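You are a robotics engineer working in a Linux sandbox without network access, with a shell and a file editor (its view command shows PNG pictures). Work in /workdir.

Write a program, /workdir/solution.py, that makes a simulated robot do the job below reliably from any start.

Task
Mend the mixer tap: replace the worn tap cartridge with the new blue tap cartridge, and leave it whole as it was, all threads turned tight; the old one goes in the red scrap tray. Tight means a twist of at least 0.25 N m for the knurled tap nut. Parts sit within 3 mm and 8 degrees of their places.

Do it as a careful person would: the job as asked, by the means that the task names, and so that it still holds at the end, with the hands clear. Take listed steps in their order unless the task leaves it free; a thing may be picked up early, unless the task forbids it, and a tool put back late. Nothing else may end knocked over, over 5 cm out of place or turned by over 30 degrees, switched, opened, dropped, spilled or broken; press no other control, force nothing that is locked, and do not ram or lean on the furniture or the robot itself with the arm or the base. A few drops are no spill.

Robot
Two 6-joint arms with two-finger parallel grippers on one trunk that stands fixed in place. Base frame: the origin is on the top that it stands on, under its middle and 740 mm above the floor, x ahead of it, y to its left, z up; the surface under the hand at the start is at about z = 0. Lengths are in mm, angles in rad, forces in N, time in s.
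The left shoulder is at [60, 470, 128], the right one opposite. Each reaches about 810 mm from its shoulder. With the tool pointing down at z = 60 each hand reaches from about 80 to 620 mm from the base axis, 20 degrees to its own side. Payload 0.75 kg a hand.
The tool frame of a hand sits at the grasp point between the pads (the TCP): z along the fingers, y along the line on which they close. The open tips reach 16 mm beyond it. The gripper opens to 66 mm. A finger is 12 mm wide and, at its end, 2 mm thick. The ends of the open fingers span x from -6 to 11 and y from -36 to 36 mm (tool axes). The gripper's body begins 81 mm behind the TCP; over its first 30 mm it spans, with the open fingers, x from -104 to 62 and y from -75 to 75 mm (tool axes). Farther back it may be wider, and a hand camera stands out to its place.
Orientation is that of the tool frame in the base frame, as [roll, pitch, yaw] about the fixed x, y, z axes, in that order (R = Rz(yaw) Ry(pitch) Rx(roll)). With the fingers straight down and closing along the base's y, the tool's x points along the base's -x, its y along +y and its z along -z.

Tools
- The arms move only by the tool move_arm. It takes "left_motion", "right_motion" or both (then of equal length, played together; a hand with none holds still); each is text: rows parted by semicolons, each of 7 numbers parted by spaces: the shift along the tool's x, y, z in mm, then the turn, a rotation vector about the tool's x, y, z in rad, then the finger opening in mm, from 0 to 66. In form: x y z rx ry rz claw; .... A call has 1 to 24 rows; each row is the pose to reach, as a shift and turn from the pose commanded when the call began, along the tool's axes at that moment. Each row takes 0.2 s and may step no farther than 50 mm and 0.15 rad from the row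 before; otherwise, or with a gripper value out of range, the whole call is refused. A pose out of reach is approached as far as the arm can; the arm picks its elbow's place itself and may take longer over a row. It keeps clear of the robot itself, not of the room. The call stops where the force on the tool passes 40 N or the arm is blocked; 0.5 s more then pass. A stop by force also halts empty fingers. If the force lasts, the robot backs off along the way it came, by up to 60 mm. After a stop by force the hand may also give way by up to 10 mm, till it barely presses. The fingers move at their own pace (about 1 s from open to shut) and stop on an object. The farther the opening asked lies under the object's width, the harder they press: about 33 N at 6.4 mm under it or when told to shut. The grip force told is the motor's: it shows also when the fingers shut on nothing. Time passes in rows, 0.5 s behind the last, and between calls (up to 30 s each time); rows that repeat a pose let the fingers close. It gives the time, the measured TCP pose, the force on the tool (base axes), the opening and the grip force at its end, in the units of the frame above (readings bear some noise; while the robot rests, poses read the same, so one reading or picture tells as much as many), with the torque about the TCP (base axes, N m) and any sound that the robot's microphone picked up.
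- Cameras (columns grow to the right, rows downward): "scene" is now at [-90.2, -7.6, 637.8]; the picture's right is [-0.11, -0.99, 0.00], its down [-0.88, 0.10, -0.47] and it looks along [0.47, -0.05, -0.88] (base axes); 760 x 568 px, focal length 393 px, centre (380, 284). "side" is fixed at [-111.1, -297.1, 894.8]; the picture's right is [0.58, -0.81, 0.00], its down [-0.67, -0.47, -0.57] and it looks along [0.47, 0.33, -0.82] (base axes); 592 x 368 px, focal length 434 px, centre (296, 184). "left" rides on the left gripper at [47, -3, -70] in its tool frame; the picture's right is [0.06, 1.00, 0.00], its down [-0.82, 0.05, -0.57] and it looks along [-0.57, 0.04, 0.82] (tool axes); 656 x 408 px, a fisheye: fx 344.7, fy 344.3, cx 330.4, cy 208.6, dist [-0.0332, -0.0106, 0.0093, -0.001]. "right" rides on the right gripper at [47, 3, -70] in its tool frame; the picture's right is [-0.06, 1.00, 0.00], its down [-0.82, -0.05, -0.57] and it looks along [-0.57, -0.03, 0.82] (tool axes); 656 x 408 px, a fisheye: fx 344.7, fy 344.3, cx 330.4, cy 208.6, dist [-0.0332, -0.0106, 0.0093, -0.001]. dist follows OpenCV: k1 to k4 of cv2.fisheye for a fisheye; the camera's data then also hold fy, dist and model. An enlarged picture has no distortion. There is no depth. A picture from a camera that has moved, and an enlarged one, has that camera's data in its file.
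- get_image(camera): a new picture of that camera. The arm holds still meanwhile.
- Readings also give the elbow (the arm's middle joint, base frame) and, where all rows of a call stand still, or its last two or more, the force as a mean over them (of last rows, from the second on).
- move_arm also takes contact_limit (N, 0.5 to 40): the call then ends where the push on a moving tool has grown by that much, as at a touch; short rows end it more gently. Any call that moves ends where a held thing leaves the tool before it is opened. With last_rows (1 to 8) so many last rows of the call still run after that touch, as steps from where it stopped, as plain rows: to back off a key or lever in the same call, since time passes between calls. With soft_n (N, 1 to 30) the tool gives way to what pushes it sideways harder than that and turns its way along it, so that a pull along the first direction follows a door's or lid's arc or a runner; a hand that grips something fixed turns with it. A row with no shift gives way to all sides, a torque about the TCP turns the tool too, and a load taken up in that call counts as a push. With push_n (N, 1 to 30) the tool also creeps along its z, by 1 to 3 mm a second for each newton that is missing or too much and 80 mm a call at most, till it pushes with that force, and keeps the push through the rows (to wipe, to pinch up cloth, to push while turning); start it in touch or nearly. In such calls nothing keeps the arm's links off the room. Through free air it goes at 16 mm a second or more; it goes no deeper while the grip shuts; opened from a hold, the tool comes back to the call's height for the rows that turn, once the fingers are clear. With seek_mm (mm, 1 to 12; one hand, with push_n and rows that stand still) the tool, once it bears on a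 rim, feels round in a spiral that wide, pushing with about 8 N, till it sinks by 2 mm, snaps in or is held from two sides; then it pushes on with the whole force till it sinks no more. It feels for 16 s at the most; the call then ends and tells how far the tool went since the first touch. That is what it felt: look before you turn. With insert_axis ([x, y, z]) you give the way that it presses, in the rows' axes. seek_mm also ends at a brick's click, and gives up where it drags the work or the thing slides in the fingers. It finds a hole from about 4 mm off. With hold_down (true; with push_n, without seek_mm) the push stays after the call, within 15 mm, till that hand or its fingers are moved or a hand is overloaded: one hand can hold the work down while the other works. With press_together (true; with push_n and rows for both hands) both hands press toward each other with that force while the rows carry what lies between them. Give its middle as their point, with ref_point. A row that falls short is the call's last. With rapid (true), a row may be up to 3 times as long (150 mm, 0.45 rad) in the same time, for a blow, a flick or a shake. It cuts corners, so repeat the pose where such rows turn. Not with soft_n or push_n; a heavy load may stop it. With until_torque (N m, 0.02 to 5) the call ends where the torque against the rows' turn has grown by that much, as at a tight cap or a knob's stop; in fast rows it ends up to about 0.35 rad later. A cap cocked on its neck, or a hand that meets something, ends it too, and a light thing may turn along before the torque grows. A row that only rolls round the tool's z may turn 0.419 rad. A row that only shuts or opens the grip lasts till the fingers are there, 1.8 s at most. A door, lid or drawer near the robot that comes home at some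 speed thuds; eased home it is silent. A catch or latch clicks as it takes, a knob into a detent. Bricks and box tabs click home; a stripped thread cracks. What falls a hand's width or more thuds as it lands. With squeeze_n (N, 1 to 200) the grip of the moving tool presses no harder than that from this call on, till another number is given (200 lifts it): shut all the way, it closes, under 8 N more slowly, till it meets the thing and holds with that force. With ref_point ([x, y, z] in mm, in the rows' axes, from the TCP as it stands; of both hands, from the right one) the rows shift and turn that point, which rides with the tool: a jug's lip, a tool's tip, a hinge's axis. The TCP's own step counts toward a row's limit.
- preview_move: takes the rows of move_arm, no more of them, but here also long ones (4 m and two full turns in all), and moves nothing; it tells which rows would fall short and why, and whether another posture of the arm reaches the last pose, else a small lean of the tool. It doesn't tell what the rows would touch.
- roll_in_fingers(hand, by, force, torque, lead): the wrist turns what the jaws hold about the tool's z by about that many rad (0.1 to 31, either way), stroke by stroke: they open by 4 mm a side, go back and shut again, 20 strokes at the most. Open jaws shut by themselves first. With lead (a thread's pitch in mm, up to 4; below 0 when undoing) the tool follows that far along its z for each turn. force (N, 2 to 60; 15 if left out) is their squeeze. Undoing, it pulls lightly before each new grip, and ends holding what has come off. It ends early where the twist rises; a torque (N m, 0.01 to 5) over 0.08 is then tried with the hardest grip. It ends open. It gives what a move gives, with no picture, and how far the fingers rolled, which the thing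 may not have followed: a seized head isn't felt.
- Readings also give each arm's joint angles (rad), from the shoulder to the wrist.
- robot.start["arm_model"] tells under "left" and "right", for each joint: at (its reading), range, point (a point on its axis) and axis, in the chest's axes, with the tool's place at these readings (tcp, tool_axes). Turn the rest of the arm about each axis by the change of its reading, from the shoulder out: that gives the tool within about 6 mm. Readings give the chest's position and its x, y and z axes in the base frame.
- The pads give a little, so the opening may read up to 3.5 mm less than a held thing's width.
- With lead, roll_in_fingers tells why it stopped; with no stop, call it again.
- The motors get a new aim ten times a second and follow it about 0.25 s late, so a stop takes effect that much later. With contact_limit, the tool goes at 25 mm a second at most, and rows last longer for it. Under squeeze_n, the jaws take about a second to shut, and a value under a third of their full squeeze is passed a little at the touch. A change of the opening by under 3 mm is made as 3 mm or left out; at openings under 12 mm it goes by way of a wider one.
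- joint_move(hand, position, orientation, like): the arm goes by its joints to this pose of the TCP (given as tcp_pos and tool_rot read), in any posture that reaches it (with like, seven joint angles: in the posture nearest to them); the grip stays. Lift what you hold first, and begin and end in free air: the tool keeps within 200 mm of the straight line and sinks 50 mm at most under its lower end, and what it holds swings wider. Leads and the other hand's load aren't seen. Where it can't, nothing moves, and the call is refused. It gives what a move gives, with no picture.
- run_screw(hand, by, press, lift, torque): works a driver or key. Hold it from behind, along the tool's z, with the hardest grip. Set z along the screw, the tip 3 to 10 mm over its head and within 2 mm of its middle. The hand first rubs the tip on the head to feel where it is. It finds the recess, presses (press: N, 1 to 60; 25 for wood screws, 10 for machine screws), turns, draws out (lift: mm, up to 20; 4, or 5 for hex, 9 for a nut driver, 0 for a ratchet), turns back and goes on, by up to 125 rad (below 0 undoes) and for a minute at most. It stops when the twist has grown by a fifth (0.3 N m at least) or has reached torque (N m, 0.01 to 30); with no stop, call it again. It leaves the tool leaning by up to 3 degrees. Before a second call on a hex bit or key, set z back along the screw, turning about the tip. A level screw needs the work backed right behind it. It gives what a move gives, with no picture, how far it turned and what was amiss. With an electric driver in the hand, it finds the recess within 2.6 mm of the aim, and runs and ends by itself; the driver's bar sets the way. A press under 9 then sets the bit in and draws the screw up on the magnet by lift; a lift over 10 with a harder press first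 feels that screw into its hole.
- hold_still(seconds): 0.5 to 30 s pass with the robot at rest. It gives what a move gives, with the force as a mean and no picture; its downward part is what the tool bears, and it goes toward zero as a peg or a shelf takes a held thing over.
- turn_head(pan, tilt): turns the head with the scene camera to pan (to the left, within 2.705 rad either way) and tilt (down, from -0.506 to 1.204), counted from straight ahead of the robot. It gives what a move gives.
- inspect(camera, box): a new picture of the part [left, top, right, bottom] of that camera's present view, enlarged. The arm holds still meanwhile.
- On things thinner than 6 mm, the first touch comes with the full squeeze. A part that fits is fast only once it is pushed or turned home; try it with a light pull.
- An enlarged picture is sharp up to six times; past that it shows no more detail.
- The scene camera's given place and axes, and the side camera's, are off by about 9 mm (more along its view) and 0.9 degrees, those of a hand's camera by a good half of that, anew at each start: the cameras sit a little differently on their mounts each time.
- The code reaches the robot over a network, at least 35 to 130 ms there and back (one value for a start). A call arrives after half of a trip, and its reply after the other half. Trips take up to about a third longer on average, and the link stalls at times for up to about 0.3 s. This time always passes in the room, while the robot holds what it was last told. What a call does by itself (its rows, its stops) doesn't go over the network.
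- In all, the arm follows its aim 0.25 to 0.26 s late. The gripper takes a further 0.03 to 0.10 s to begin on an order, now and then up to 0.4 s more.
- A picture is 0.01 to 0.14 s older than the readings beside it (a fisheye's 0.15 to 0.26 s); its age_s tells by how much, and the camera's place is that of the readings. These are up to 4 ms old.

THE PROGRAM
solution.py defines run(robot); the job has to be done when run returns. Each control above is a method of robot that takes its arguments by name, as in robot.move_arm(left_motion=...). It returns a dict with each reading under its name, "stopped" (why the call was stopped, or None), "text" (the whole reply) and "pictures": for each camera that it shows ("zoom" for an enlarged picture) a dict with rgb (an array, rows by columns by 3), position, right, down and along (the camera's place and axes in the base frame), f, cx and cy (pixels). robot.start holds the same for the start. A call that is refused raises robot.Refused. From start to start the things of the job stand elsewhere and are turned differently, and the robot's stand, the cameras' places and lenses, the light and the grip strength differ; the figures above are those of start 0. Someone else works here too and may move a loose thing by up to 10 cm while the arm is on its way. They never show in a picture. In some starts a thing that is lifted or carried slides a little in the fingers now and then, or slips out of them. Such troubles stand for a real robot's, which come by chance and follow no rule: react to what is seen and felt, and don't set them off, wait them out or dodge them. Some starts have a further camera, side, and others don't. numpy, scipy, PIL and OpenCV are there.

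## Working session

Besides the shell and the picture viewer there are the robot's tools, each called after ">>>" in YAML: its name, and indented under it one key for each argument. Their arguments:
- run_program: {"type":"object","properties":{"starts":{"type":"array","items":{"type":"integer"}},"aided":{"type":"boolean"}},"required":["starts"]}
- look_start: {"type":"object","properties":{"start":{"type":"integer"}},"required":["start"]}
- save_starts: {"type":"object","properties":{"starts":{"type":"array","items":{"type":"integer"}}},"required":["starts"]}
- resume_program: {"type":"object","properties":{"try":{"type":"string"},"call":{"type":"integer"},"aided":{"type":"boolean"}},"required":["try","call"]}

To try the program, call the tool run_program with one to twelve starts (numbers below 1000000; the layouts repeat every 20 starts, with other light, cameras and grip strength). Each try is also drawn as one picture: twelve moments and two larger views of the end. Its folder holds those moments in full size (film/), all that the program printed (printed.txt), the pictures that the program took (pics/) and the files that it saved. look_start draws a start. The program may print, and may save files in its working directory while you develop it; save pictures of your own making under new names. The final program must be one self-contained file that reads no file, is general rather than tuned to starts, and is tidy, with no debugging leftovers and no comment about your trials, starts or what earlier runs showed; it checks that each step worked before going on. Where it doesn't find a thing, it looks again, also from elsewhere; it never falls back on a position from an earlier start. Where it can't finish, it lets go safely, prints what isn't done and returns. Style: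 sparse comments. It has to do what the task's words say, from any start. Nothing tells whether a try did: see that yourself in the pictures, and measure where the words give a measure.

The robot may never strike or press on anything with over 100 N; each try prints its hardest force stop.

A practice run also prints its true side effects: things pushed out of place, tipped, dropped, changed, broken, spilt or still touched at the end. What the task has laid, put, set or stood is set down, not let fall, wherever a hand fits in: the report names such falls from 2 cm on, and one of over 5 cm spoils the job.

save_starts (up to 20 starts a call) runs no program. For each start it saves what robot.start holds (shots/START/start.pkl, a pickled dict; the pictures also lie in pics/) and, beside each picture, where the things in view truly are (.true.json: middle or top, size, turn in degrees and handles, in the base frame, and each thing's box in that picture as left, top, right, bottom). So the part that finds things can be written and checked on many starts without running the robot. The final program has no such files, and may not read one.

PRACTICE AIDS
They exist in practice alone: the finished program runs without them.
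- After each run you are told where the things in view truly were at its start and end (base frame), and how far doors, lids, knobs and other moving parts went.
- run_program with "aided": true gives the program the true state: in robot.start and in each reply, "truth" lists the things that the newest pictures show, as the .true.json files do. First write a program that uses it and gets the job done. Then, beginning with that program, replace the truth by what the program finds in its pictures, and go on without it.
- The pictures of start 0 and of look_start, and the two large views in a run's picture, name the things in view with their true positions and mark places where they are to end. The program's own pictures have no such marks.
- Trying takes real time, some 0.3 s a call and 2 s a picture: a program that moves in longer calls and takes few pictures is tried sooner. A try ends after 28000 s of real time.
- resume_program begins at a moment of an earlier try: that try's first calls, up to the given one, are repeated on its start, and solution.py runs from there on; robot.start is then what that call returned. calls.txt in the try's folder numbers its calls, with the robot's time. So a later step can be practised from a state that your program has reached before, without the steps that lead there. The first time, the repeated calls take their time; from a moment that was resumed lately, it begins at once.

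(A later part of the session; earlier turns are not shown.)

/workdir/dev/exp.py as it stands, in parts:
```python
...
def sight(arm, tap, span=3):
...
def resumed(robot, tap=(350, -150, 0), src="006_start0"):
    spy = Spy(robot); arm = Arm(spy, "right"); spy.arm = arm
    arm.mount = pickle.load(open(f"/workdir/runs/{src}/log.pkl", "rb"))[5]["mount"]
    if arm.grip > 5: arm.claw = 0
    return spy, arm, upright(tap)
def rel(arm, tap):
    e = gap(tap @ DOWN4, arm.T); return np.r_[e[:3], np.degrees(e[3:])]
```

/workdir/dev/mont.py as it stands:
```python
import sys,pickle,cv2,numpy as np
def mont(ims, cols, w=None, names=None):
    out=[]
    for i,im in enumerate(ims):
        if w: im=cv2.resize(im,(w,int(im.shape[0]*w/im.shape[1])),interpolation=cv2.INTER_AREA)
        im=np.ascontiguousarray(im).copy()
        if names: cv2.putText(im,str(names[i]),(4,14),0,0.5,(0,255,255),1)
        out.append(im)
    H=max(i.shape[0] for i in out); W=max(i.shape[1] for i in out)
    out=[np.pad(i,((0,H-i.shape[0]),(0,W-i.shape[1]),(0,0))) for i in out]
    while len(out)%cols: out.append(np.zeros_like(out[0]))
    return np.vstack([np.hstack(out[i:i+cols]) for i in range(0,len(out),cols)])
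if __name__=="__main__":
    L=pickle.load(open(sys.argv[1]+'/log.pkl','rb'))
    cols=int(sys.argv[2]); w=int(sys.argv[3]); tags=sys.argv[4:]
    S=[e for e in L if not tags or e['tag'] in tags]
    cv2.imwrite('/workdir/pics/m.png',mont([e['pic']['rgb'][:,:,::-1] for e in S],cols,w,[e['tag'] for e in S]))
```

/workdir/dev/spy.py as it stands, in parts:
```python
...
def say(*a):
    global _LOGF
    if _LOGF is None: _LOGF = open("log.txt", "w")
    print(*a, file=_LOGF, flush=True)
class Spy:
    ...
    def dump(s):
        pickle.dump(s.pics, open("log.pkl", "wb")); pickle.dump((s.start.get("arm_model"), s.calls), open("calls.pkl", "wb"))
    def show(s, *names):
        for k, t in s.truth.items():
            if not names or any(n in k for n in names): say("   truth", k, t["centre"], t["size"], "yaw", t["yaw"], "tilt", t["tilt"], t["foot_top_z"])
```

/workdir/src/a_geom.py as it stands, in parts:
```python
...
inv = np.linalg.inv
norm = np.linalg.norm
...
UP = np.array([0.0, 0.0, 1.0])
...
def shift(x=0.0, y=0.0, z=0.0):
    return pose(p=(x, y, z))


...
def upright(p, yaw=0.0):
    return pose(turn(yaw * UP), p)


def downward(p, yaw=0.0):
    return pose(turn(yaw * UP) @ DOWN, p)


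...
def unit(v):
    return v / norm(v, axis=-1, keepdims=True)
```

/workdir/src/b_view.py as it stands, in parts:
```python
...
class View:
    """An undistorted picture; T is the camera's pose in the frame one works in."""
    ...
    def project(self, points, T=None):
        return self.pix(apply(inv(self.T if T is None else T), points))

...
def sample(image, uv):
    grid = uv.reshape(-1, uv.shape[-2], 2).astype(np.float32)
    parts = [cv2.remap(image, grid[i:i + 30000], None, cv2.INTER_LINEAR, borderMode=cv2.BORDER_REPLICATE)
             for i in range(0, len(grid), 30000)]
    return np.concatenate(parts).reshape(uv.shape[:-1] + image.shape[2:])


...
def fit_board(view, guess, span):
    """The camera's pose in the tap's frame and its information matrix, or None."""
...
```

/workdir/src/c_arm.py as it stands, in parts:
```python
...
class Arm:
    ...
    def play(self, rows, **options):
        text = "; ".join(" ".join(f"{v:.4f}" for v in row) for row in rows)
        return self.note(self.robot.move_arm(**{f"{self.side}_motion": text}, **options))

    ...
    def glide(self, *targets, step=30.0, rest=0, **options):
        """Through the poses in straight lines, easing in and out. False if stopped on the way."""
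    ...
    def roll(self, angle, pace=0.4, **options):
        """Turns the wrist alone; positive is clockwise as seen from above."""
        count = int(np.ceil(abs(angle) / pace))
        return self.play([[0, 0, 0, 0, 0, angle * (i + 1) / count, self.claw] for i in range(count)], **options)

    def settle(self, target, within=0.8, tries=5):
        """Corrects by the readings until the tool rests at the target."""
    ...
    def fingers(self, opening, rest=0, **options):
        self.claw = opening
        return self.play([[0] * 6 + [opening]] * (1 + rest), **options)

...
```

View /workdir/pics/m.png

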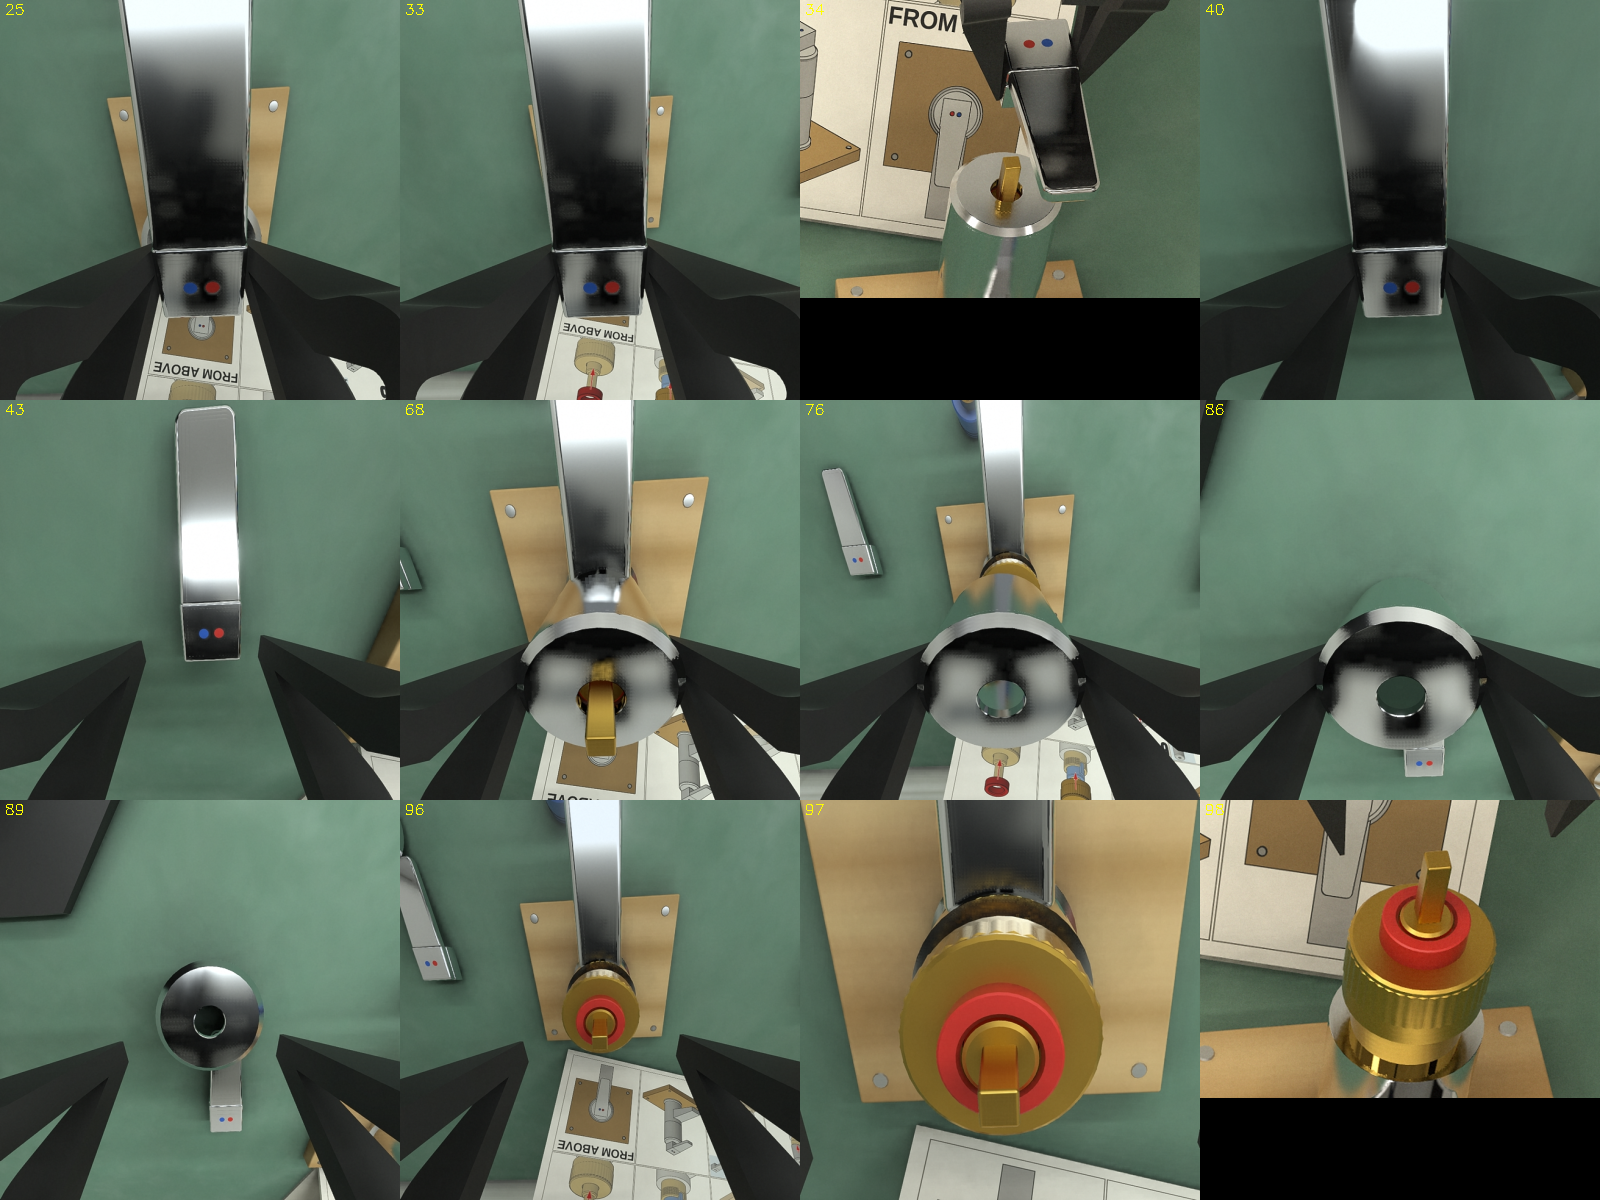

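View /workdir/start0/pics/000_scene.png

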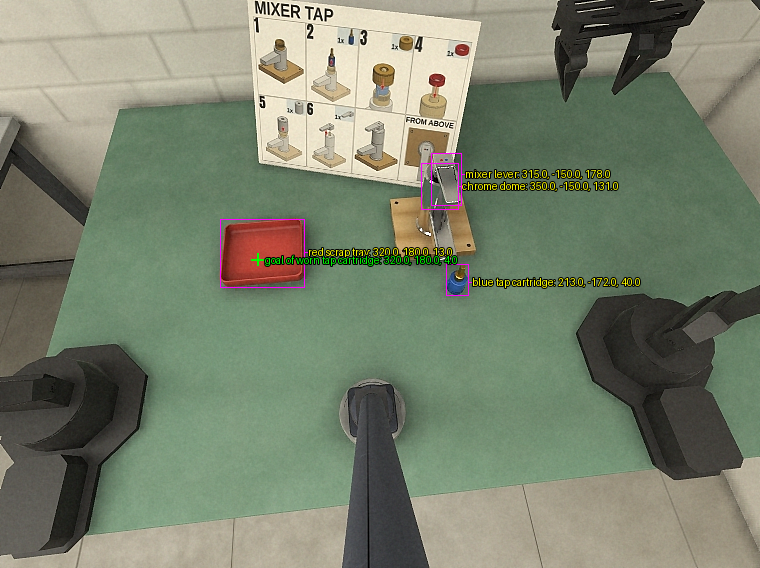

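```bash
cd /workdir && python -c "
import pickle
L=pickle.load(open('runs/008_start0/log.pkl','rb'))
print([(e['tag'],e['cam']) for e in L])" && python dev/mont.py runs/008_start0 5 380 5 6 7 15 21 26 27 28 29 31 33 34 35 36 38 39 40 41
```

```text
[('3', 'right'), ('5', 'right'), ('6', 'scene'), ('7', 'scene'), ('15', 'right'), ('21', 'right'), ('26', 'right'), ('27', 'right'), ('28', 'scene'), ('29', 'scene'), ('31', 'right'), ('33', 'right'), ('34', 'right'), ('35', 'scene'), ('36', 'scene'), ('38', 'scene'), ('39', 'scene'), ('40', 'right'), ('41', 'right'), ('43', 'right'), ('51', 'right'), ('56', 'right'), ('61', 'right'), ('69', 'right'), ('78', 'right'), ('84', 'right'), ('93', 'right'), ('99', 'right'), ('104', 'right'), ('109', 'right'), ('113', 'right'), ('122', 'right')]
```

View /workdir/pics/m.png

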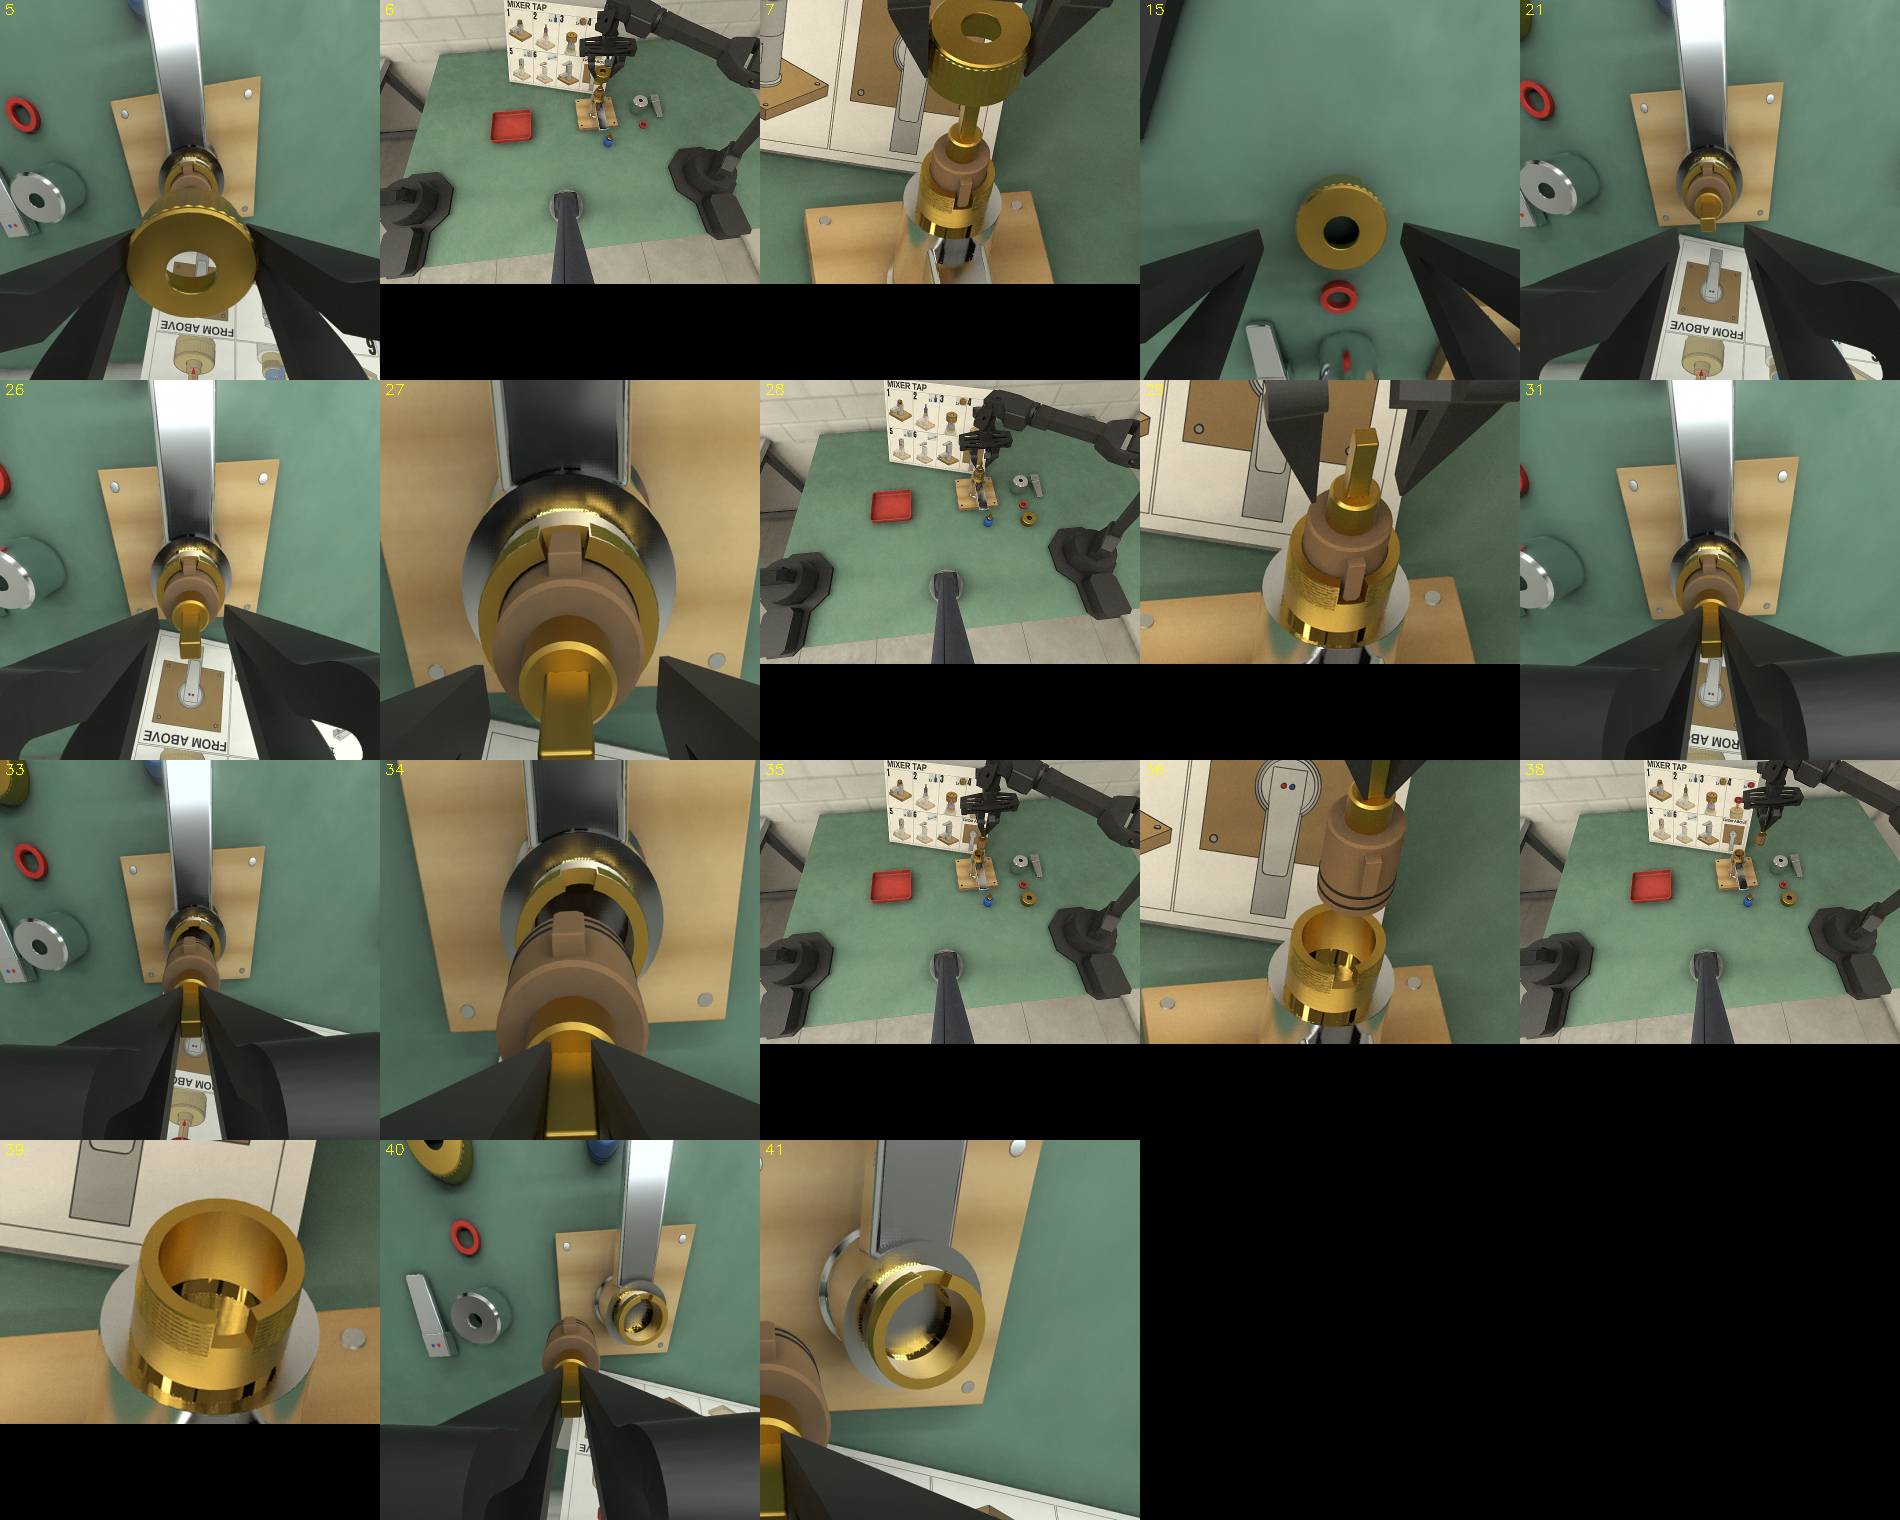

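```bash
cd /workdir && ls runs/008_start0 && wc -l runs/00[5678]*/calls.txt && grep -n "" runs/008_start0/calls.txt | sed -n '1,3p' | cut -c1-200; sed -n '1,12p' runs/008_start0/log.txt | cut -c1-260; tail -n 130 runs/008_start0/calls.txt | head -16 | cut -c1-160; cat dev/e5.py
```

```text
calls.pkl
calls.txt
film
film.png
log.pkl
log.txt
pics
printed.txt
solution.py
   98 runs/005_start0/calls.txt
  148 runs/006_start0/calls.txt
  167 runs/007_start0/calls.txt
  236 runs/008_start0/calls.txt
  649 total
1:1 2.2 s move_arm
2:2 2.2 s inspect
3:3 4.8 s move_arm
  #1 t=142.2 move_a 11 [ -0.   0. -70.   0.  -0.  -0.   0.]  p=[347.5, -149.7, 212.2] w=48.3 g=31.3 F=[0.0, -0.1, -5.2] T=[0.12, -0.08, -0.06] 
  #2 t=144.6 move_a 9 [0.  0.  0.  0.  0.  3.6 0. ]  p=[347.5, -150.0, 215.0] w=48.3 g=31.7 F=[1.5, 2.1, -1.5] T=[-0.06, 0.13, 0.0] 
   sight: jump [ 3.37 -2.79  0.63] [-2.21 -1.05  8.05] tool in tap [  0.87  -2.79 215.63] [-1.06  0.92  3.78]
  #4 t=145.7 move_a 1 [ 0.68  2.85  0.59 -0.02 -0.02  0.07  0.  ]  p=[350.1, -147.2, 216.1] w=48.3 g=31.1 F=[6.2, 5.8, 1.4] T=[-0.07, 0.17, 0.03] 
   sight: jump [-0.08 -0.79 -0.62] [-0.32  0.32 -4.25] tool in tap [  3.19  -0.6  216.02] [-0.3   0.23 -4.51]
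   truth knurled tap nut [354.0, -149.0, 209.0] [48.0, 48.0, 27.0] yaw -149.0 tilt 1 [195.0, 224.0]
  #8 t=148.6 move_a 10 [ 128.65 -190.09    1.52   -0.01   -0.     -0.08    0.  ]  p=[194.3, -314.8, 212.2] w=48.3 g=31.6 F=[2.8, 3.3, 1.4] T=[0.16, -0.12, -0.02] 
  #9 t=150.8 move_a 8 [ -4.2  -10.26 174.52   0.02   0.02  -0.     0.  ]  p=[199.0, -314.6, 40.9] w=48.3 g=31.5 F=[-0.8, 1.0, 2.9] T=[-0.12, 0.11, 0.03] 
  #10 t=151.6 move_a 1 [-4.74 -8.3   3.67  0.01  0.    0.03  0.  ]  p=[202.2, -322.4, 36.3] w=48.3 g=31.8 F=[0.2, 0.4, 2.0] T=[-0.07, 0.13, -0.05] 
  #11 t=152.3 move_a 1 [-1.54 -0.31 -0.61  0.   -0.01  0.    0.  ]  p=[203.5, -323.2, 36.0] w=48.3 g=31.1 F=[-0.2, 1.0, 1.2] T=[-0.06, 0.12, -0.01] 
  #12 t=154.4 move_a 9 [-0.8   0.34 25.97 -0.   -0.01 -0.    0.  ] {'contact_limit': 6} p=[205.7, -322.5, 19.8] w=47.9 g=31.4 F=[3.2, 3.9, -2.9] T=[0.07, -0.17, 0.01] stopped in row 8 (right hand): the force on the tool changed by as much as was asked; the com
   touch [ 211.18 -329.26   19.85]
107 127.8 s move_arm
108 128.8 s move_arm
109 132.1 s move_arm
110 133.8 s move_arm
111 134.5 s move_arm
112 137.9 s move_arm
113 139.5 s move_arm
114 142.2 s move_arm
115 144.6 s move_arm
116 144.7 s inspect
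117 145.7 s move_arm
118 145.8 s inspect
119 145.9 s get_image
120 146.0 s inspect
121 148.6 s move_arm
122 150.8 s move_arm
def run(robot):
    say(list(robot.start.keys()))
    spy = Spy(robot); arm = Arm(spy, "right"); spy.arm = arm; tap = upright([350, -150, 0])
    arm.mount = pickle.load(open("/workdir/runs/006_start0/log.pkl", "rb"))[5]["mount"]
    try:
        t = tap[:3, 3]
        at = lambda z, x=0, y=0, yaw=0: downward(t + [x, y, z], yaw)
        sight(arm, tap, 8); arm.settle(at(190)); sight(arm, tap); arm.claw = 64
        arm.glide(at(139), step=10); arm.settle(at(139)); sight(arm, tap); arm.settle(at(139))
        for i in range(5):
            arm.roll(2.7 - arm.q[6]); arm.fingers(0); say("   grip", gap(at(0), arm.T)[:3], arm.q[6])
            z0 = arm.T[2, 3]
            arm.play([[0, 0, -4, 0, 0, 0, 0]])
            arm.roll(-2.7 - arm.q[6]); say("   rolled", gap(at(0), arm.T)[:3], arm.q[6]); spy.show("nut")
            if i >= 3:
                arm.glide(arm.T @ shift(z=-8), step=3); say("   pulled", gap(at(0), arm.T)[:3])
                if arm.T[2, 3] > z0 + 7: break
            arm.play([[0, 0, 2.7, 0, 0, 0, 0]]); arm.fingers(64)
        arm.glide(arm.T @ shift(z=-70), step=8); arm.glide(at(215)); sight(arm, tap); scene(spy, t + [0, 0, 150]); spy.show("nut")
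        put(arm, spy, [210, -330], 22); arm.fingers(64); arm.glide(arm.T @ shift(z=-50)); arm.picture(BOX); spy.show("nut")
        say("CART")
        approach(arm, tap, 215, 174, 2.5, 30); arm.picture([230, 0, 430, 200]); scene(spy, t + [0, 0, 140], 30); arm.fingers(0, 1); sight(arm, tap)
        for i in range(8):
            arm.glide(arm.T @ shift(z=-4)); say("   z", arm.T[:3, 3], arm.force)
        arm.glide(at(225, 2.5), step=10); sight(arm, tap); arm.picture([230, 0, 430, 200]); scene(spy, t + [0, 0, 150], 35); spy.show("worn")
        arm.glide(at(235, 2.5, -70)); scene(spy, t + [0, 0, 120], 20); arm.picture(BOX)
    except Exception:
        print(traceback.format_exc())
    spy.dump()
```

```bash
cd /workdir && cat > dev/e7.py <<'E'
def run(robot):
    spy, arm, tap = resumed(robot)
    try:
        t = tap[:3, 3]
        at = lambda z, x=0, y=0, yaw=0: downward(t + [x, y, z], yaw)
        sight(arm, tap, 8); spy.show("nut")
        for dx, dy in ((0, 0), (0, 2.5), (-3, 0), (0, 0)):
            say("TRY", dx, dy)
            tgt = lambda z: at(z, -0.3 + dx, dy)
            arm.glide(tgt(205), rest=1); arm.settle(tgt(205)); sight(arm, tap)
            arm.glide(tgt(180), step=8, rest=1); arm.settle(tgt(180)); sight(arm, tap); say("  at", rel(arm, tap)); spy.show("nut")
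            arm.glide(tgt(135), step=4, rest=1); say("  down", rel(arm, tap)); sight(arm, tap); spy.show("nut")
            arm.play([[0] * 7] * 6, push_n=6); say("  pushed", rel(arm, tap)); sight(arm, tap); spy.show("nut")
            if dx or dy or spy.n < 30:
                arm.glide(arm.T @ shift(z=-55), step=6)
        arm.roll(-2.7 - arm.q[6], push_n=5); say("  back", rel(arm, tap))
        for i in range(5):
            r = arm.roll(2.7 - arm.q[6], 0.3, push_n=5, until_torque=0.3); say("  turned", rel(arm, tap), arm.q[6], r["stopped"])
            if r["stopped"]: break
            arm.fingers(64); arm.roll(-2.7 - arm.q[6]); arm.fingers(0)
            spy.get_image(camera="scene"); spy.show("nut")
        spy.hold_still(seconds=1)
        for i in range(4):
            arm.roll(0.1); say("  more", rel(arm, tap), arm.q[6], arm.torque)
        spy.get_image(camera="scene"); spy.show("nut")
        arm.fingers(64); arm.glide(arm.T @ shift(z=-70))
    except Exception:
        print(traceback.format_exc())
    spy.dump()
E
cat src/a_geom.py src/b_view.py src/c_arm.py dev/spy.py dev/exp.py dev/e7.py > solution.py
```

```text
(no output)
```

>>> resume_program:
  try: "runs/008_start0"
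  call: 118
  aided: true

```text
start 0: the program ran to its end; ended at 220 s after 69 calls; force stops 0; side effects: none; picture: runs/009_start0/film.png
truly, at the start (base frame, mm): blue tap cartridge middle [213.0, -172.0, 40.0], turned -172.0 degrees; chrome dome middle [350.0, -150.0, 131.0], turned -90.0 degrees; mixer lever middle [315.0, -150.0, 178.0], turned -90.0 degrees; red scrap tray top [320.0, 180.0, 4.0], turned -90.0 degrees; red scrap tray middle [320.0, 180.0, 13.0], turned -90.0 degrees
truly, at the end (base frame, mm): blue tap cartridge middle [213.0, -172.0, 40.0], turned -172.0 degrees; knurled tap nut middle [351.0, -150.0, 143.0], turned -62.0 degrees; hot limit ring middle [278.0, -327.0, 5.0], turned -89.0 degrees; chrome dome middle [355.0, -321.0, 31.0], turned -90.0 degrees; mixer lever middle [359.0, -403.0, 7.0], turned -89.0 degrees; worn tap cartridge middle [348.0, -150.0, 140.0], turned -93.0 degrees; red scrap tray top [320.0, 180.0, 4.0], turned -90.0 degrees; mixer tap leaflet middle [592.0, -28.0, 133.0], turned -107.0 degrees; red scrap tray middle [320.0, 180.0, 13.0], turned -90.0 degrees
```

```bash
cd /workdir && cut -c1-330 runs/009_start0/log.txt | sed 's/  */ /g' | grep -v "move_a [12] \[.*\] p=.*T=[^a-zA-Z]*$"
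```

```text
 sight: jump [ 3.67 -2.53 0.39] [-2.59 -0.89 3.3 ] tool in tap [ 3.67 0.17 216.59] [-0.14 0.02 -5.12]
 truth knurled tap nut [354.0, -149.0, 209.0] [48.0, 48.0, 27.0] yaw -149.0 tilt 1 [195.0, 224.0]
TRY 0 0
 sight: jump [-0.2 -0.13 0.73] [ 0.34 -0.24 -0.22] tool in tap [ -0.1 0.51 205.67] [ 0.39 -0.43 -0.24]
 #5 t=150.0 move_a 7 [ 0.39 -0.68 25.67 0.01 0.01 -0. 0. ] p=[345.1, -146.8, 182.4] w=48.3 g=31.9 F=[4.5, 4.9, 1.9] T=[-0.19, 0.06, 0.02] 
 sight: jump [-0.46 0.14 -0.18] [-0.06 0.02 0.15] tool in tap [ 0.47 1.21 179.53] [ 0.12 -0.15 0.09]
 at [ 0.47 1.21 179.53 0.12 -0.15 0.09]
 truth knurled tap nut [351.0, -147.0, 172.0] [48.0, 48.0, 27.0] yaw -144.0 tilt 1 [157.0, 186.0]
 #12 t=157.7 move_a 15 [ 0.89 -1.3 44.52 0. 0. 0. 0. ] p=[348.7, -146.1, 149.7] w=47.9 g=30.1 F=[-2.4, -2.6, 19.1] T=[-0.31, 0.2, 0.01] 
 down [ 1.54 1.45 150.56 1.2 -1.31 0.26]
 sight: jump [0.23 0.52 0.4 ] [ 0.03 -0. 0.09] tool in tap [ 1.77 1.97 150.96] [ 1.23 -1.31 0.35]
 truth knurled tap nut [353.0, -147.0, 144.0] [48.0, 48.0, 27.0] yaw -147.0 tilt 6 [127.0, 161.0]
 #14 t=159.7 move_a 6 [0. 0. 0. 0. 0. 0. 0.] {'push_n': 6} p=[347.7, -147.6, 149.1] w=47.9 g=30.5 F=[-3.6, -5.6, 6.4] T=[0.04, -0.06, 0.02] 
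 pushed [ 0.81 0.45 150.41 0.78 -0.88 0.38]
 sight: jump [-0.18 -0.04 -0.27] [-0.01 -0.04 -0.04] tool in tap [ 0.63 0.41 150.14] [ 0.77 -0.92 0.35]
 truth knurled tap nut [352.0, -148.0, 143.0] [48.0, 48.0, 27.0] yaw -147.0 tilt 6 [126.0, 160.0]
 #16 t=162.8 move_a 12 [ 0. 0. -55. 0. -0. -0. 0.] p=[347.7, -149.3, 187.6] w=47.9 g=30.2 F=[-0.7, 0.0, -4.3] T=[0.15, -0.09, -0.02] 
TRY 0 2.5
 sight: jump [ 0.67 -1.52 -0.43] [ 0.05 -0.05 -0.26] tool in tap [ 1.03 0.82 205.33] [-0.08 0.14 -0.64]
 #20 t=166.7 move_a 7 [ 1.29 1.71 25.33 -0. -0. -0.01 0. ] p=[347.1, -141.1, 185.9] w=47.9 g=30.4 F=[4.6, 4.4, 0.9] T=[-0.12, 0.06, -0.01] 
 sight: jump [-0.56 0.71 0.61] [-0. 0.08 0.15] tool in tap [ -1.54 2.84 183.15] [0.14 0.01 0.22]
 at [ -1.54 2.84 183.15 0.14 0.01 0.22]
 truth knurled tap nut [349.0, -145.0, 176.0] [48.0, 48.0, 27.0] yaw -147.0 tilt 7 [158.0, 193.0]
 #27 t=174.2 move_a 15 [-1.24 -0.46 48.15 0. -0. 0. 0. ] p=[352.7, -141.8, 154.7] w=44.5 g=32.6 F=[-4.7, -6.2, 23.7] T=[-0.3, -0.01, -0.04] 
 down [ 5.62 5.55 155.84 1.75 -2.1 -0.26]
 sight: jump [-0.02 0.74 -0.07] [ 0.04 -0.06 0.02] tool in tap [ 5.6 6.29 155.77] [ 1.79 -2.17 -0.24]
 truth knurled tap nut [356.0, -142.0, 169.0] [48.0, 48.0, 27.0] yaw -150.0 tilt 8 [152.0, 186.0]
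 #29 t=176.1 move_a 6 [0. 0. 0. 0. 0. 0. 0.] {'push_n': 6} p=[351.3, -143.2, 154.5] w=44.5 g=32.3 F=[-3.4, -5.2, 7.1] T=[0.0, -0.2, 0.01] 
 pushed [ 4.25 4.84 155.65 0.84 -1.38 -0.13]
 sight: jump [-0.03 -0.13 -0.07] [0.02 0.04 0.1 ] tool in tap [ 4.22 4.71 155.57] [ 0.87 -1.34 -0.03]
 truth knurled tap nut [355.0, -143.0, 169.0] [48.0, 48.0, 27.0] yaw -150.0 tilt 9 [152.0, 186.0]
 #31 t=179.3 move_a 12 [ -0. 0. -55. 0. 0. 0. 0.] p=[349.2, -144.3, 193.6] w=44.5 g=32.4 F=[-1.8, -2.2, -4.3] T=[0.14, -0.13, -0.05] 
TRY -3 0
 sight: jump [1.45 0.37 0.67] [-0.16 -0.06 -0.16] tool in tap [ -2.28 0.08 204.68] [-0.41 0.09 -0.31]
 #36 t=183.7 move_a 6 [ 0.98 0.09 24.68 -0.01 -0. -0.01 0. ] p=[341.8, -147.3, 180.7] w=44.5 g=32.3 F=[5.6, 5.3, 1.7] T=[-0.15, 0.1, 0.0] 
 sight: jump [-1.38 -0.98 -0.87] [-0.07 0.27 0.08] tool in tap [ -5.32 -1. 178.55] [0.27 0.2 0.23]
 at [ -5.32 -1. 178.55 0.27 0.2 0.23]
 truth knurled tap nut [346.0, -148.0, 192.0] [48.0, 48.0, 27.0] yaw -150.0 tilt 10 [174.0, 210.0]
 #39 t=188.1 move_a 14 [-2.17 0.79 43.55 0. -0. 0. 0. ] p=[342.6, -145.2, 144.4] w=44.5 g=32.5 F=[1.9, 0.5, 1.7] T=[-0.1, 0.12, 0.03] 
 down [ -4.46 1.8 145.17 0.96 -0.49 0.27]
 sight: jump [-0.07 1.07 0.32] [ 0.16 -0.24 0.07] tool in tap [ -4.52 2.87 145.49] [ 1.12 -0.73 0.35]
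 truth knurled tap nut [347.0, -145.0, 159.0] [48.0, 48.0, 27.0] yaw -150.0 tilt 10 [141.0, 176.0]
 #41 t=190.0 move_a 6 [0. 0. 0. 0. 0. 0. 0.] {'push_n': 6} p=[342.8, -144.9, 141.9] w=44.5 g=32.2 F=[-0.2, -0.5, 5.2] T=[-0.05, -0.1, -0.03] 
 pushed [ -4.32 3.22 143.01 1.3 -1.03 0.1 ]
 sight: jump [ 0.02 -0.05 -0.17] [-0.03 0.01 0.04] tool in tap [ -4.3 3.17 142.84] [ 1.27 -1.02 0.13]
 truth knurled tap nut [347.0, -145.0, 156.0] [48.0, 48.0, 27.0] yaw -150.0 tilt 9 [139.0, 173.0]
 #43 t=193.2 move_a 12 [ -0. -0. -55. -0. 0. -0. 0.] p=[340.2, -147.2, 180.7] w=44.5 g=32.0 F=[-0.1, -0.3, -3.3] T=[0.12, -0.1, -0.01] 
TRY 0 0
 sight: jump [ 0.16 -0.49 0.18] [-0.19 0.07 -0.18] tool in tap [ 0.15 0.69 208.67] [ 0.41 -0.37 -0.08]
 #51 t=200.2 move_a 7 [ 0.63 -0.89 28.66 0.01 0.01 -0. 0. ] p=[345.1, -146.9, 180.7] w=44.5 g=32.9 F=[0.0, -0.5, 0.2] T=[-0.08, 0.15, -0.02] 
 sight: jump [-0.3 0.68 -0.44] [ 0.09 -0.04 0.09] tool in tap [ -0.86 0.68 178.61] [-0.23 0.14 0.23]
 at [ -0.86 0.68 178.61 -0.23 0.14 0.23]
 truth knurled tap nut [351.0, -148.0, 192.0] [48.0, 48.0, 27.0] yaw -150.0 tilt 11 [174.0, 210.0]
 #56 t=206.2 move_a 14 [-0.66 -0.51 43.61 -0. -0. 0. 0. ] p=[351.3, -143.0, 154.7] w=44.5 g=32.3 F=[0.0, 0.3, 21.3] T=[-0.22, 0.09, 0.0] 
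 down [ 3.91 5.42 155.29 2.31 -1.92 0.25]
 sight: jump [ 0.17 -0.15 0.53] [ 0.02 -0.06 0.01] tool in tap [ 4.09 5.27 155.81] [ 2.33 -1.98 0.26]
 truth knurled tap nut [355.0, -144.0, 169.0] [48.0, 48.0, 27.0] yaw -150.0 tilt 8 [152.0, 186.0]
 #58 t=208.2 move_a 6 [0. 0. 0. 0. 0. 0. 0.] {'push_n': 6} p=[349.4, -144.9, 154.7] w=44.5 g=32.0 F=[-1.9, -2.2, 7.3] T=[0.0, -0.08, -0.06] 
 pushed [ 2.27 3.28 155.86 1.77 -1.39 0.22]
 sight: jump [-0.01 -0.01 -0.39] [-0.04 0.08 0. ] tool in tap [ 2.26 3.27 155.47] [ 1.74 -1.31 0.22]
 truth knurled tap nut [353.0, -145.0, 169.0] [48.0, 48.0, 27.0] yaw -150.0 tilt 9 [152.0, 186.0]
 #60 t=210.7 move_a 9 [ 0. 0. 0. 0. 0. -3.58 0. ] {'push_n': 5} p=[346.5, -142.9, 141.6] w=44.5 g=32.2 F=[-1.5, 0.1, 13.6] T=[-0.47, 0.1, -0.12] 
 back [ -0.65 5.22 142.44 1.63 1.32 -155.8 ]
 #61 t=212.8 move_a 18 [0. 0. 0. 0. 0. 5.38 0. ] {'push_n': 5, 'until_torque': 0.3} p=[351.6, -154.2, 141.8] w=44.5 g=32.0 F=[-2.8, -3.1, -1.4] T=[-0.16, 0.07, 0.04] stopped in row 8 (right hand): the torque grew by the amount asked; the commanded pose is now the measured one
 turned [ 4.6 -5.98 142.82 -0.8 -0.37 100.19] -0.878 stopped in row 8 (right hand): the torque grew by the amount asked; the commanded pose is now the measured one
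 #62 t=214.4 hold_s {'seconds': 1} p=[351.8, -154.0, 142.0] w=44.5 g=31.4 F=[-2.1, -3.1, -1.0] T=[-0.15, 0.11, -0.04] 
 more [ 5.52 -6.41 142.95 -0.45 -0.44 95.16] -0.794 [0.05 0.03 0.08]
 more [ 5.51 -8.2 143.02 -0.73 0. 90.34] -0.712 [ 0.05 -0.1 0.21]
 more [ 5.25 -9.39 143.37 -0.85 0.23 86.95] -0.651 [-0.05 -0.14 0.56]
 more [ 4.88 -10.41 143.4 -1.08 0.51 83.62] -0.593 [-0.21 -0.14 0.91]
 truth knurled tap nut [353.0, -157.0, 157.0] [48.0, 48.0, 27.0] yaw -66.0 tilt 9 [140.0, 175.0]
 #69 t=219.8 move_a 3 [ 0. 0. -70. 0. -0. -0. 64.] p=[352.5, -156.2, 201.3] w=64.2 g=0.1 F=[0.0, 1.3, -3.6] T=[0.09, -0.13, -0.03] 
```

```bash
cd /workdir && python dev/mont.py runs/008_start0 3 656 27 41 34 5 39 36
```

```text
(no output)
```

View /workdir/pics/m.png

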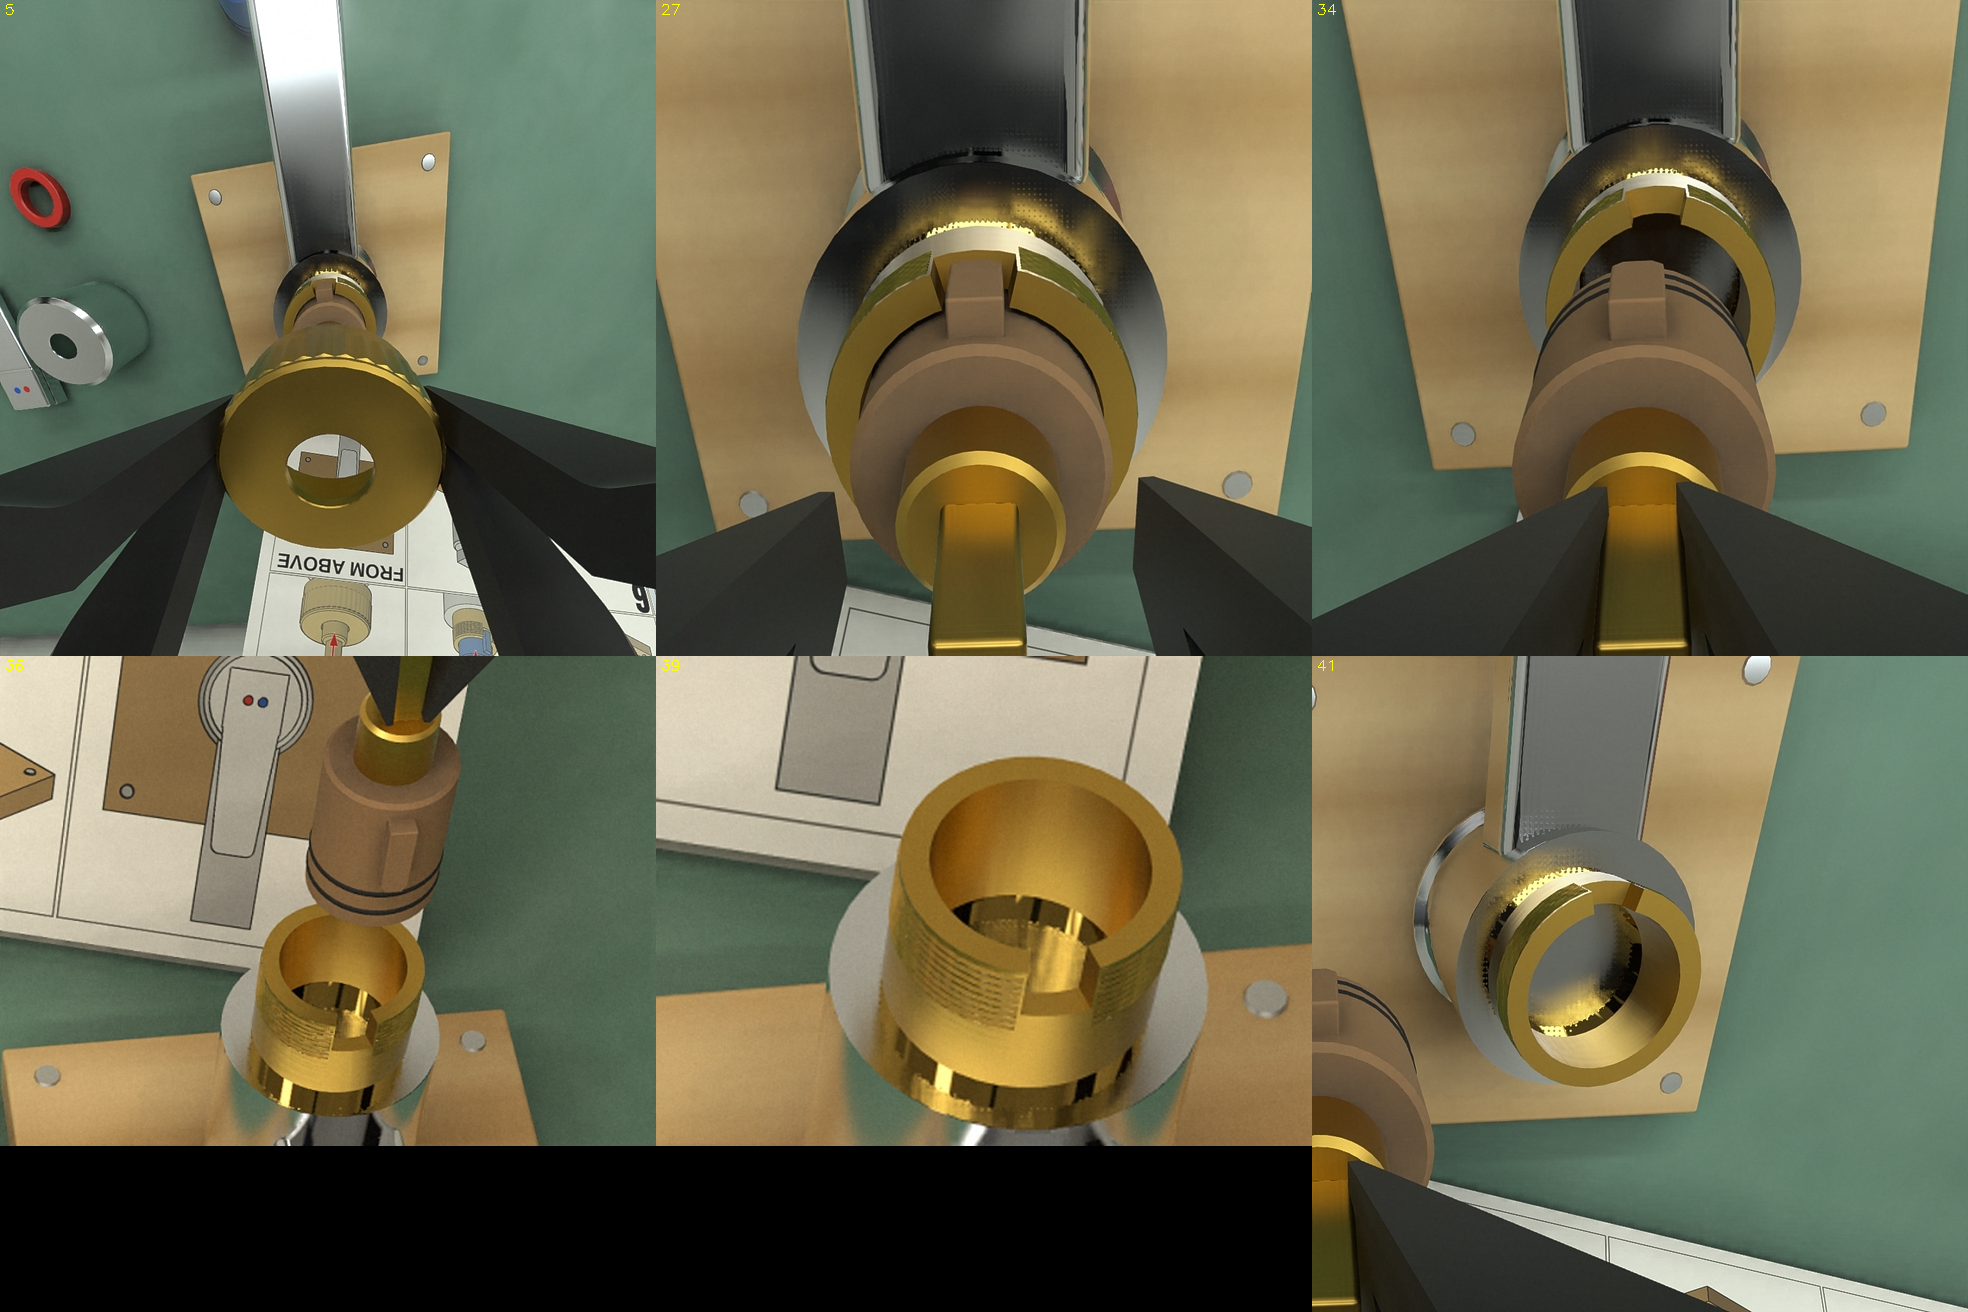

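```bash
cd /workdir && cat > dev/lib.py <<'E'
import sys,pickle,glob,json,time
exec("".join(open(f).read() for f in sorted(glob.glob('/workdir/src/[a-y]_*.py'))))
np.set_printoptions(precision=2, suppress=True, linewidth=220)
sys.path.insert(0,'/workdir/dev')
from mont import mont
def load(run):
    return {e['n']:e for e in pickle.load(open(glob.glob(f'/workdir/runs/{run}*')[0]+'/log.pkl','rb'))}
def truth(e,name):
    for t in e['truth'] or []:
        if name in t['name'] and 'centre' in t: return t
def save(ims,cols=3,w=None,names=None,path='/workdir/pics/m.png'):
    cv2.imwrite(path,mont([np.clip(i,0,255).astype(np.uint8)[:,:,::-1] for i in ims],cols,w,names))
def dots(im,uv,col=(0,255,255),r=1):
    for p in np.reshape(uv,(-1,2)):
        if np.isfinite(p).all() and abs(p).max()<5000: cv2.circle(im,(int(p[0]*16),int(p[1]*16)),int(r*16),col,-1,cv2.LINE_AA,4)
E
cat > dev/t7.py <<'E'
exec(open('/workdir/dev/lib.py').read())
from scipy.ndimage import maximum_filter
def rings(view,T,rs,zs,arc=(0,360),top=14):
    a=np.radians(np.linspace(*arc,90)); U=np.stack([np.cos(a),np.sin(a),0*a],1)
    im=np.log(view.rgb+10); S=np.zeros((len(rs),len(zs)))
    for i,r in enumerate(rs):
        P=r*U[None]+zs[:,None,None]*UP
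        uv=view.project(P,T); n=unit(view.project(P+0.1*U,T)-uv)
        d=sample(im,uv+1.2*n)-sample(im,uv-1.2*n)
        S[i]=np.minimum(norm(d,axis=-1),0.25).mean(1)
    m=(S==maximum_filter(S,(5,9))); idx=np.argwhere(m); idx=idx[np.argsort(-S[m])][:top]
    return [(round(rs[i],2),round(zs[j],2),round(S[i,j],3)) for i,j in idx]
tap=upright([350,-150,0])
def camera(e):
    v=View(e['pic']); g=fit_board(v,inv(tap)@e['T']@e['mount'],8); return g[0]
if __name__=="__main__":
  for run,a,b in (('008',26,27),('008',40,41),('008',33,34),('005',96,97)):
    L=load(run); T=camera(L[a]); va,vb=View(L[a]['pic']),View(L[b]['pic'])
    Tb=T@inv(va.T)@vb.T
    print(run,a,T[:3,3]); 
    for c in sorted(rings(vb,Tb,np.arange(6,30,0.1),np.arange(95,165,0.2)),key=lambda c:c[1]): print('   ',*c)
E
python dev/t7.py
```

```text
008 26 [-44.53   1.7  243.37]
    21.0 95.6 0.115
    20.7 96.4 0.118
    29.4 99.8 0.111
    21.6 100.4 0.124
    14.8 115.4 0.112
    21.9 123.4 0.124
    21.3 125.6 0.126
    6.5 133.6 0.117
    8.1 139.0 0.113
    8.2 153.4 0.118
    11.2 159.4 0.111
    10.1 160.0 0.112
    10.4 160.8 0.114
    8.0 164.2 0.111
008 40 [-43.63 -57.51 309.03]
    19.7 95.0 0.173
    19.4 95.0 0.169
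    15.2 96.6 0.199
    14.6 100.0 0.181
    14.2 100.4 0.173
    16.4 100.8 0.188
    15.8 102.6 0.181
    15.5 104.6 0.186
    15.2 105.2 0.185
    14.6 107.2 0.198
    11.8 113.8 0.177
    21.0 125.8 0.173
    20.1 128.0 0.223
    15.9 128.0 0.22
008 33 [-42.72   0.73 296.09]
    20.0 95.4 0.13
    20.1 96.6 0.129
    12.4 98.4 0.131
    20.1 98.8 0.132
    20.2 101.6 0.13
    27.8 102.4 0.181
    20.2 102.6 0.129
    13.3 104.4 0.132
    20.2 104.6 0.128
    21.1 111.8 0.128
    20.5 121.4 0.15
    20.4 123.6 0.147
    20.1 126.4 0.151
    15.8 127.8 0.151
005 96 [-46.64   3.28 282.37]
    27.8 101.0 0.147
    27.8 102.4 0.148
    27.8 104.8 0.147
    14.1 142.8 0.147
    25.0 144.8 0.226
    23.8 146.6 0.193
    9.6 153.0 0.229
    9.3 154.2 0.248
    14.9 154.8 0.225
    10.4 155.2 0.215
    14.5 156.2 0.188
    7.9 156.8 0.22
    9.7 157.6 0.194
    8.9 160.2 0.16
```

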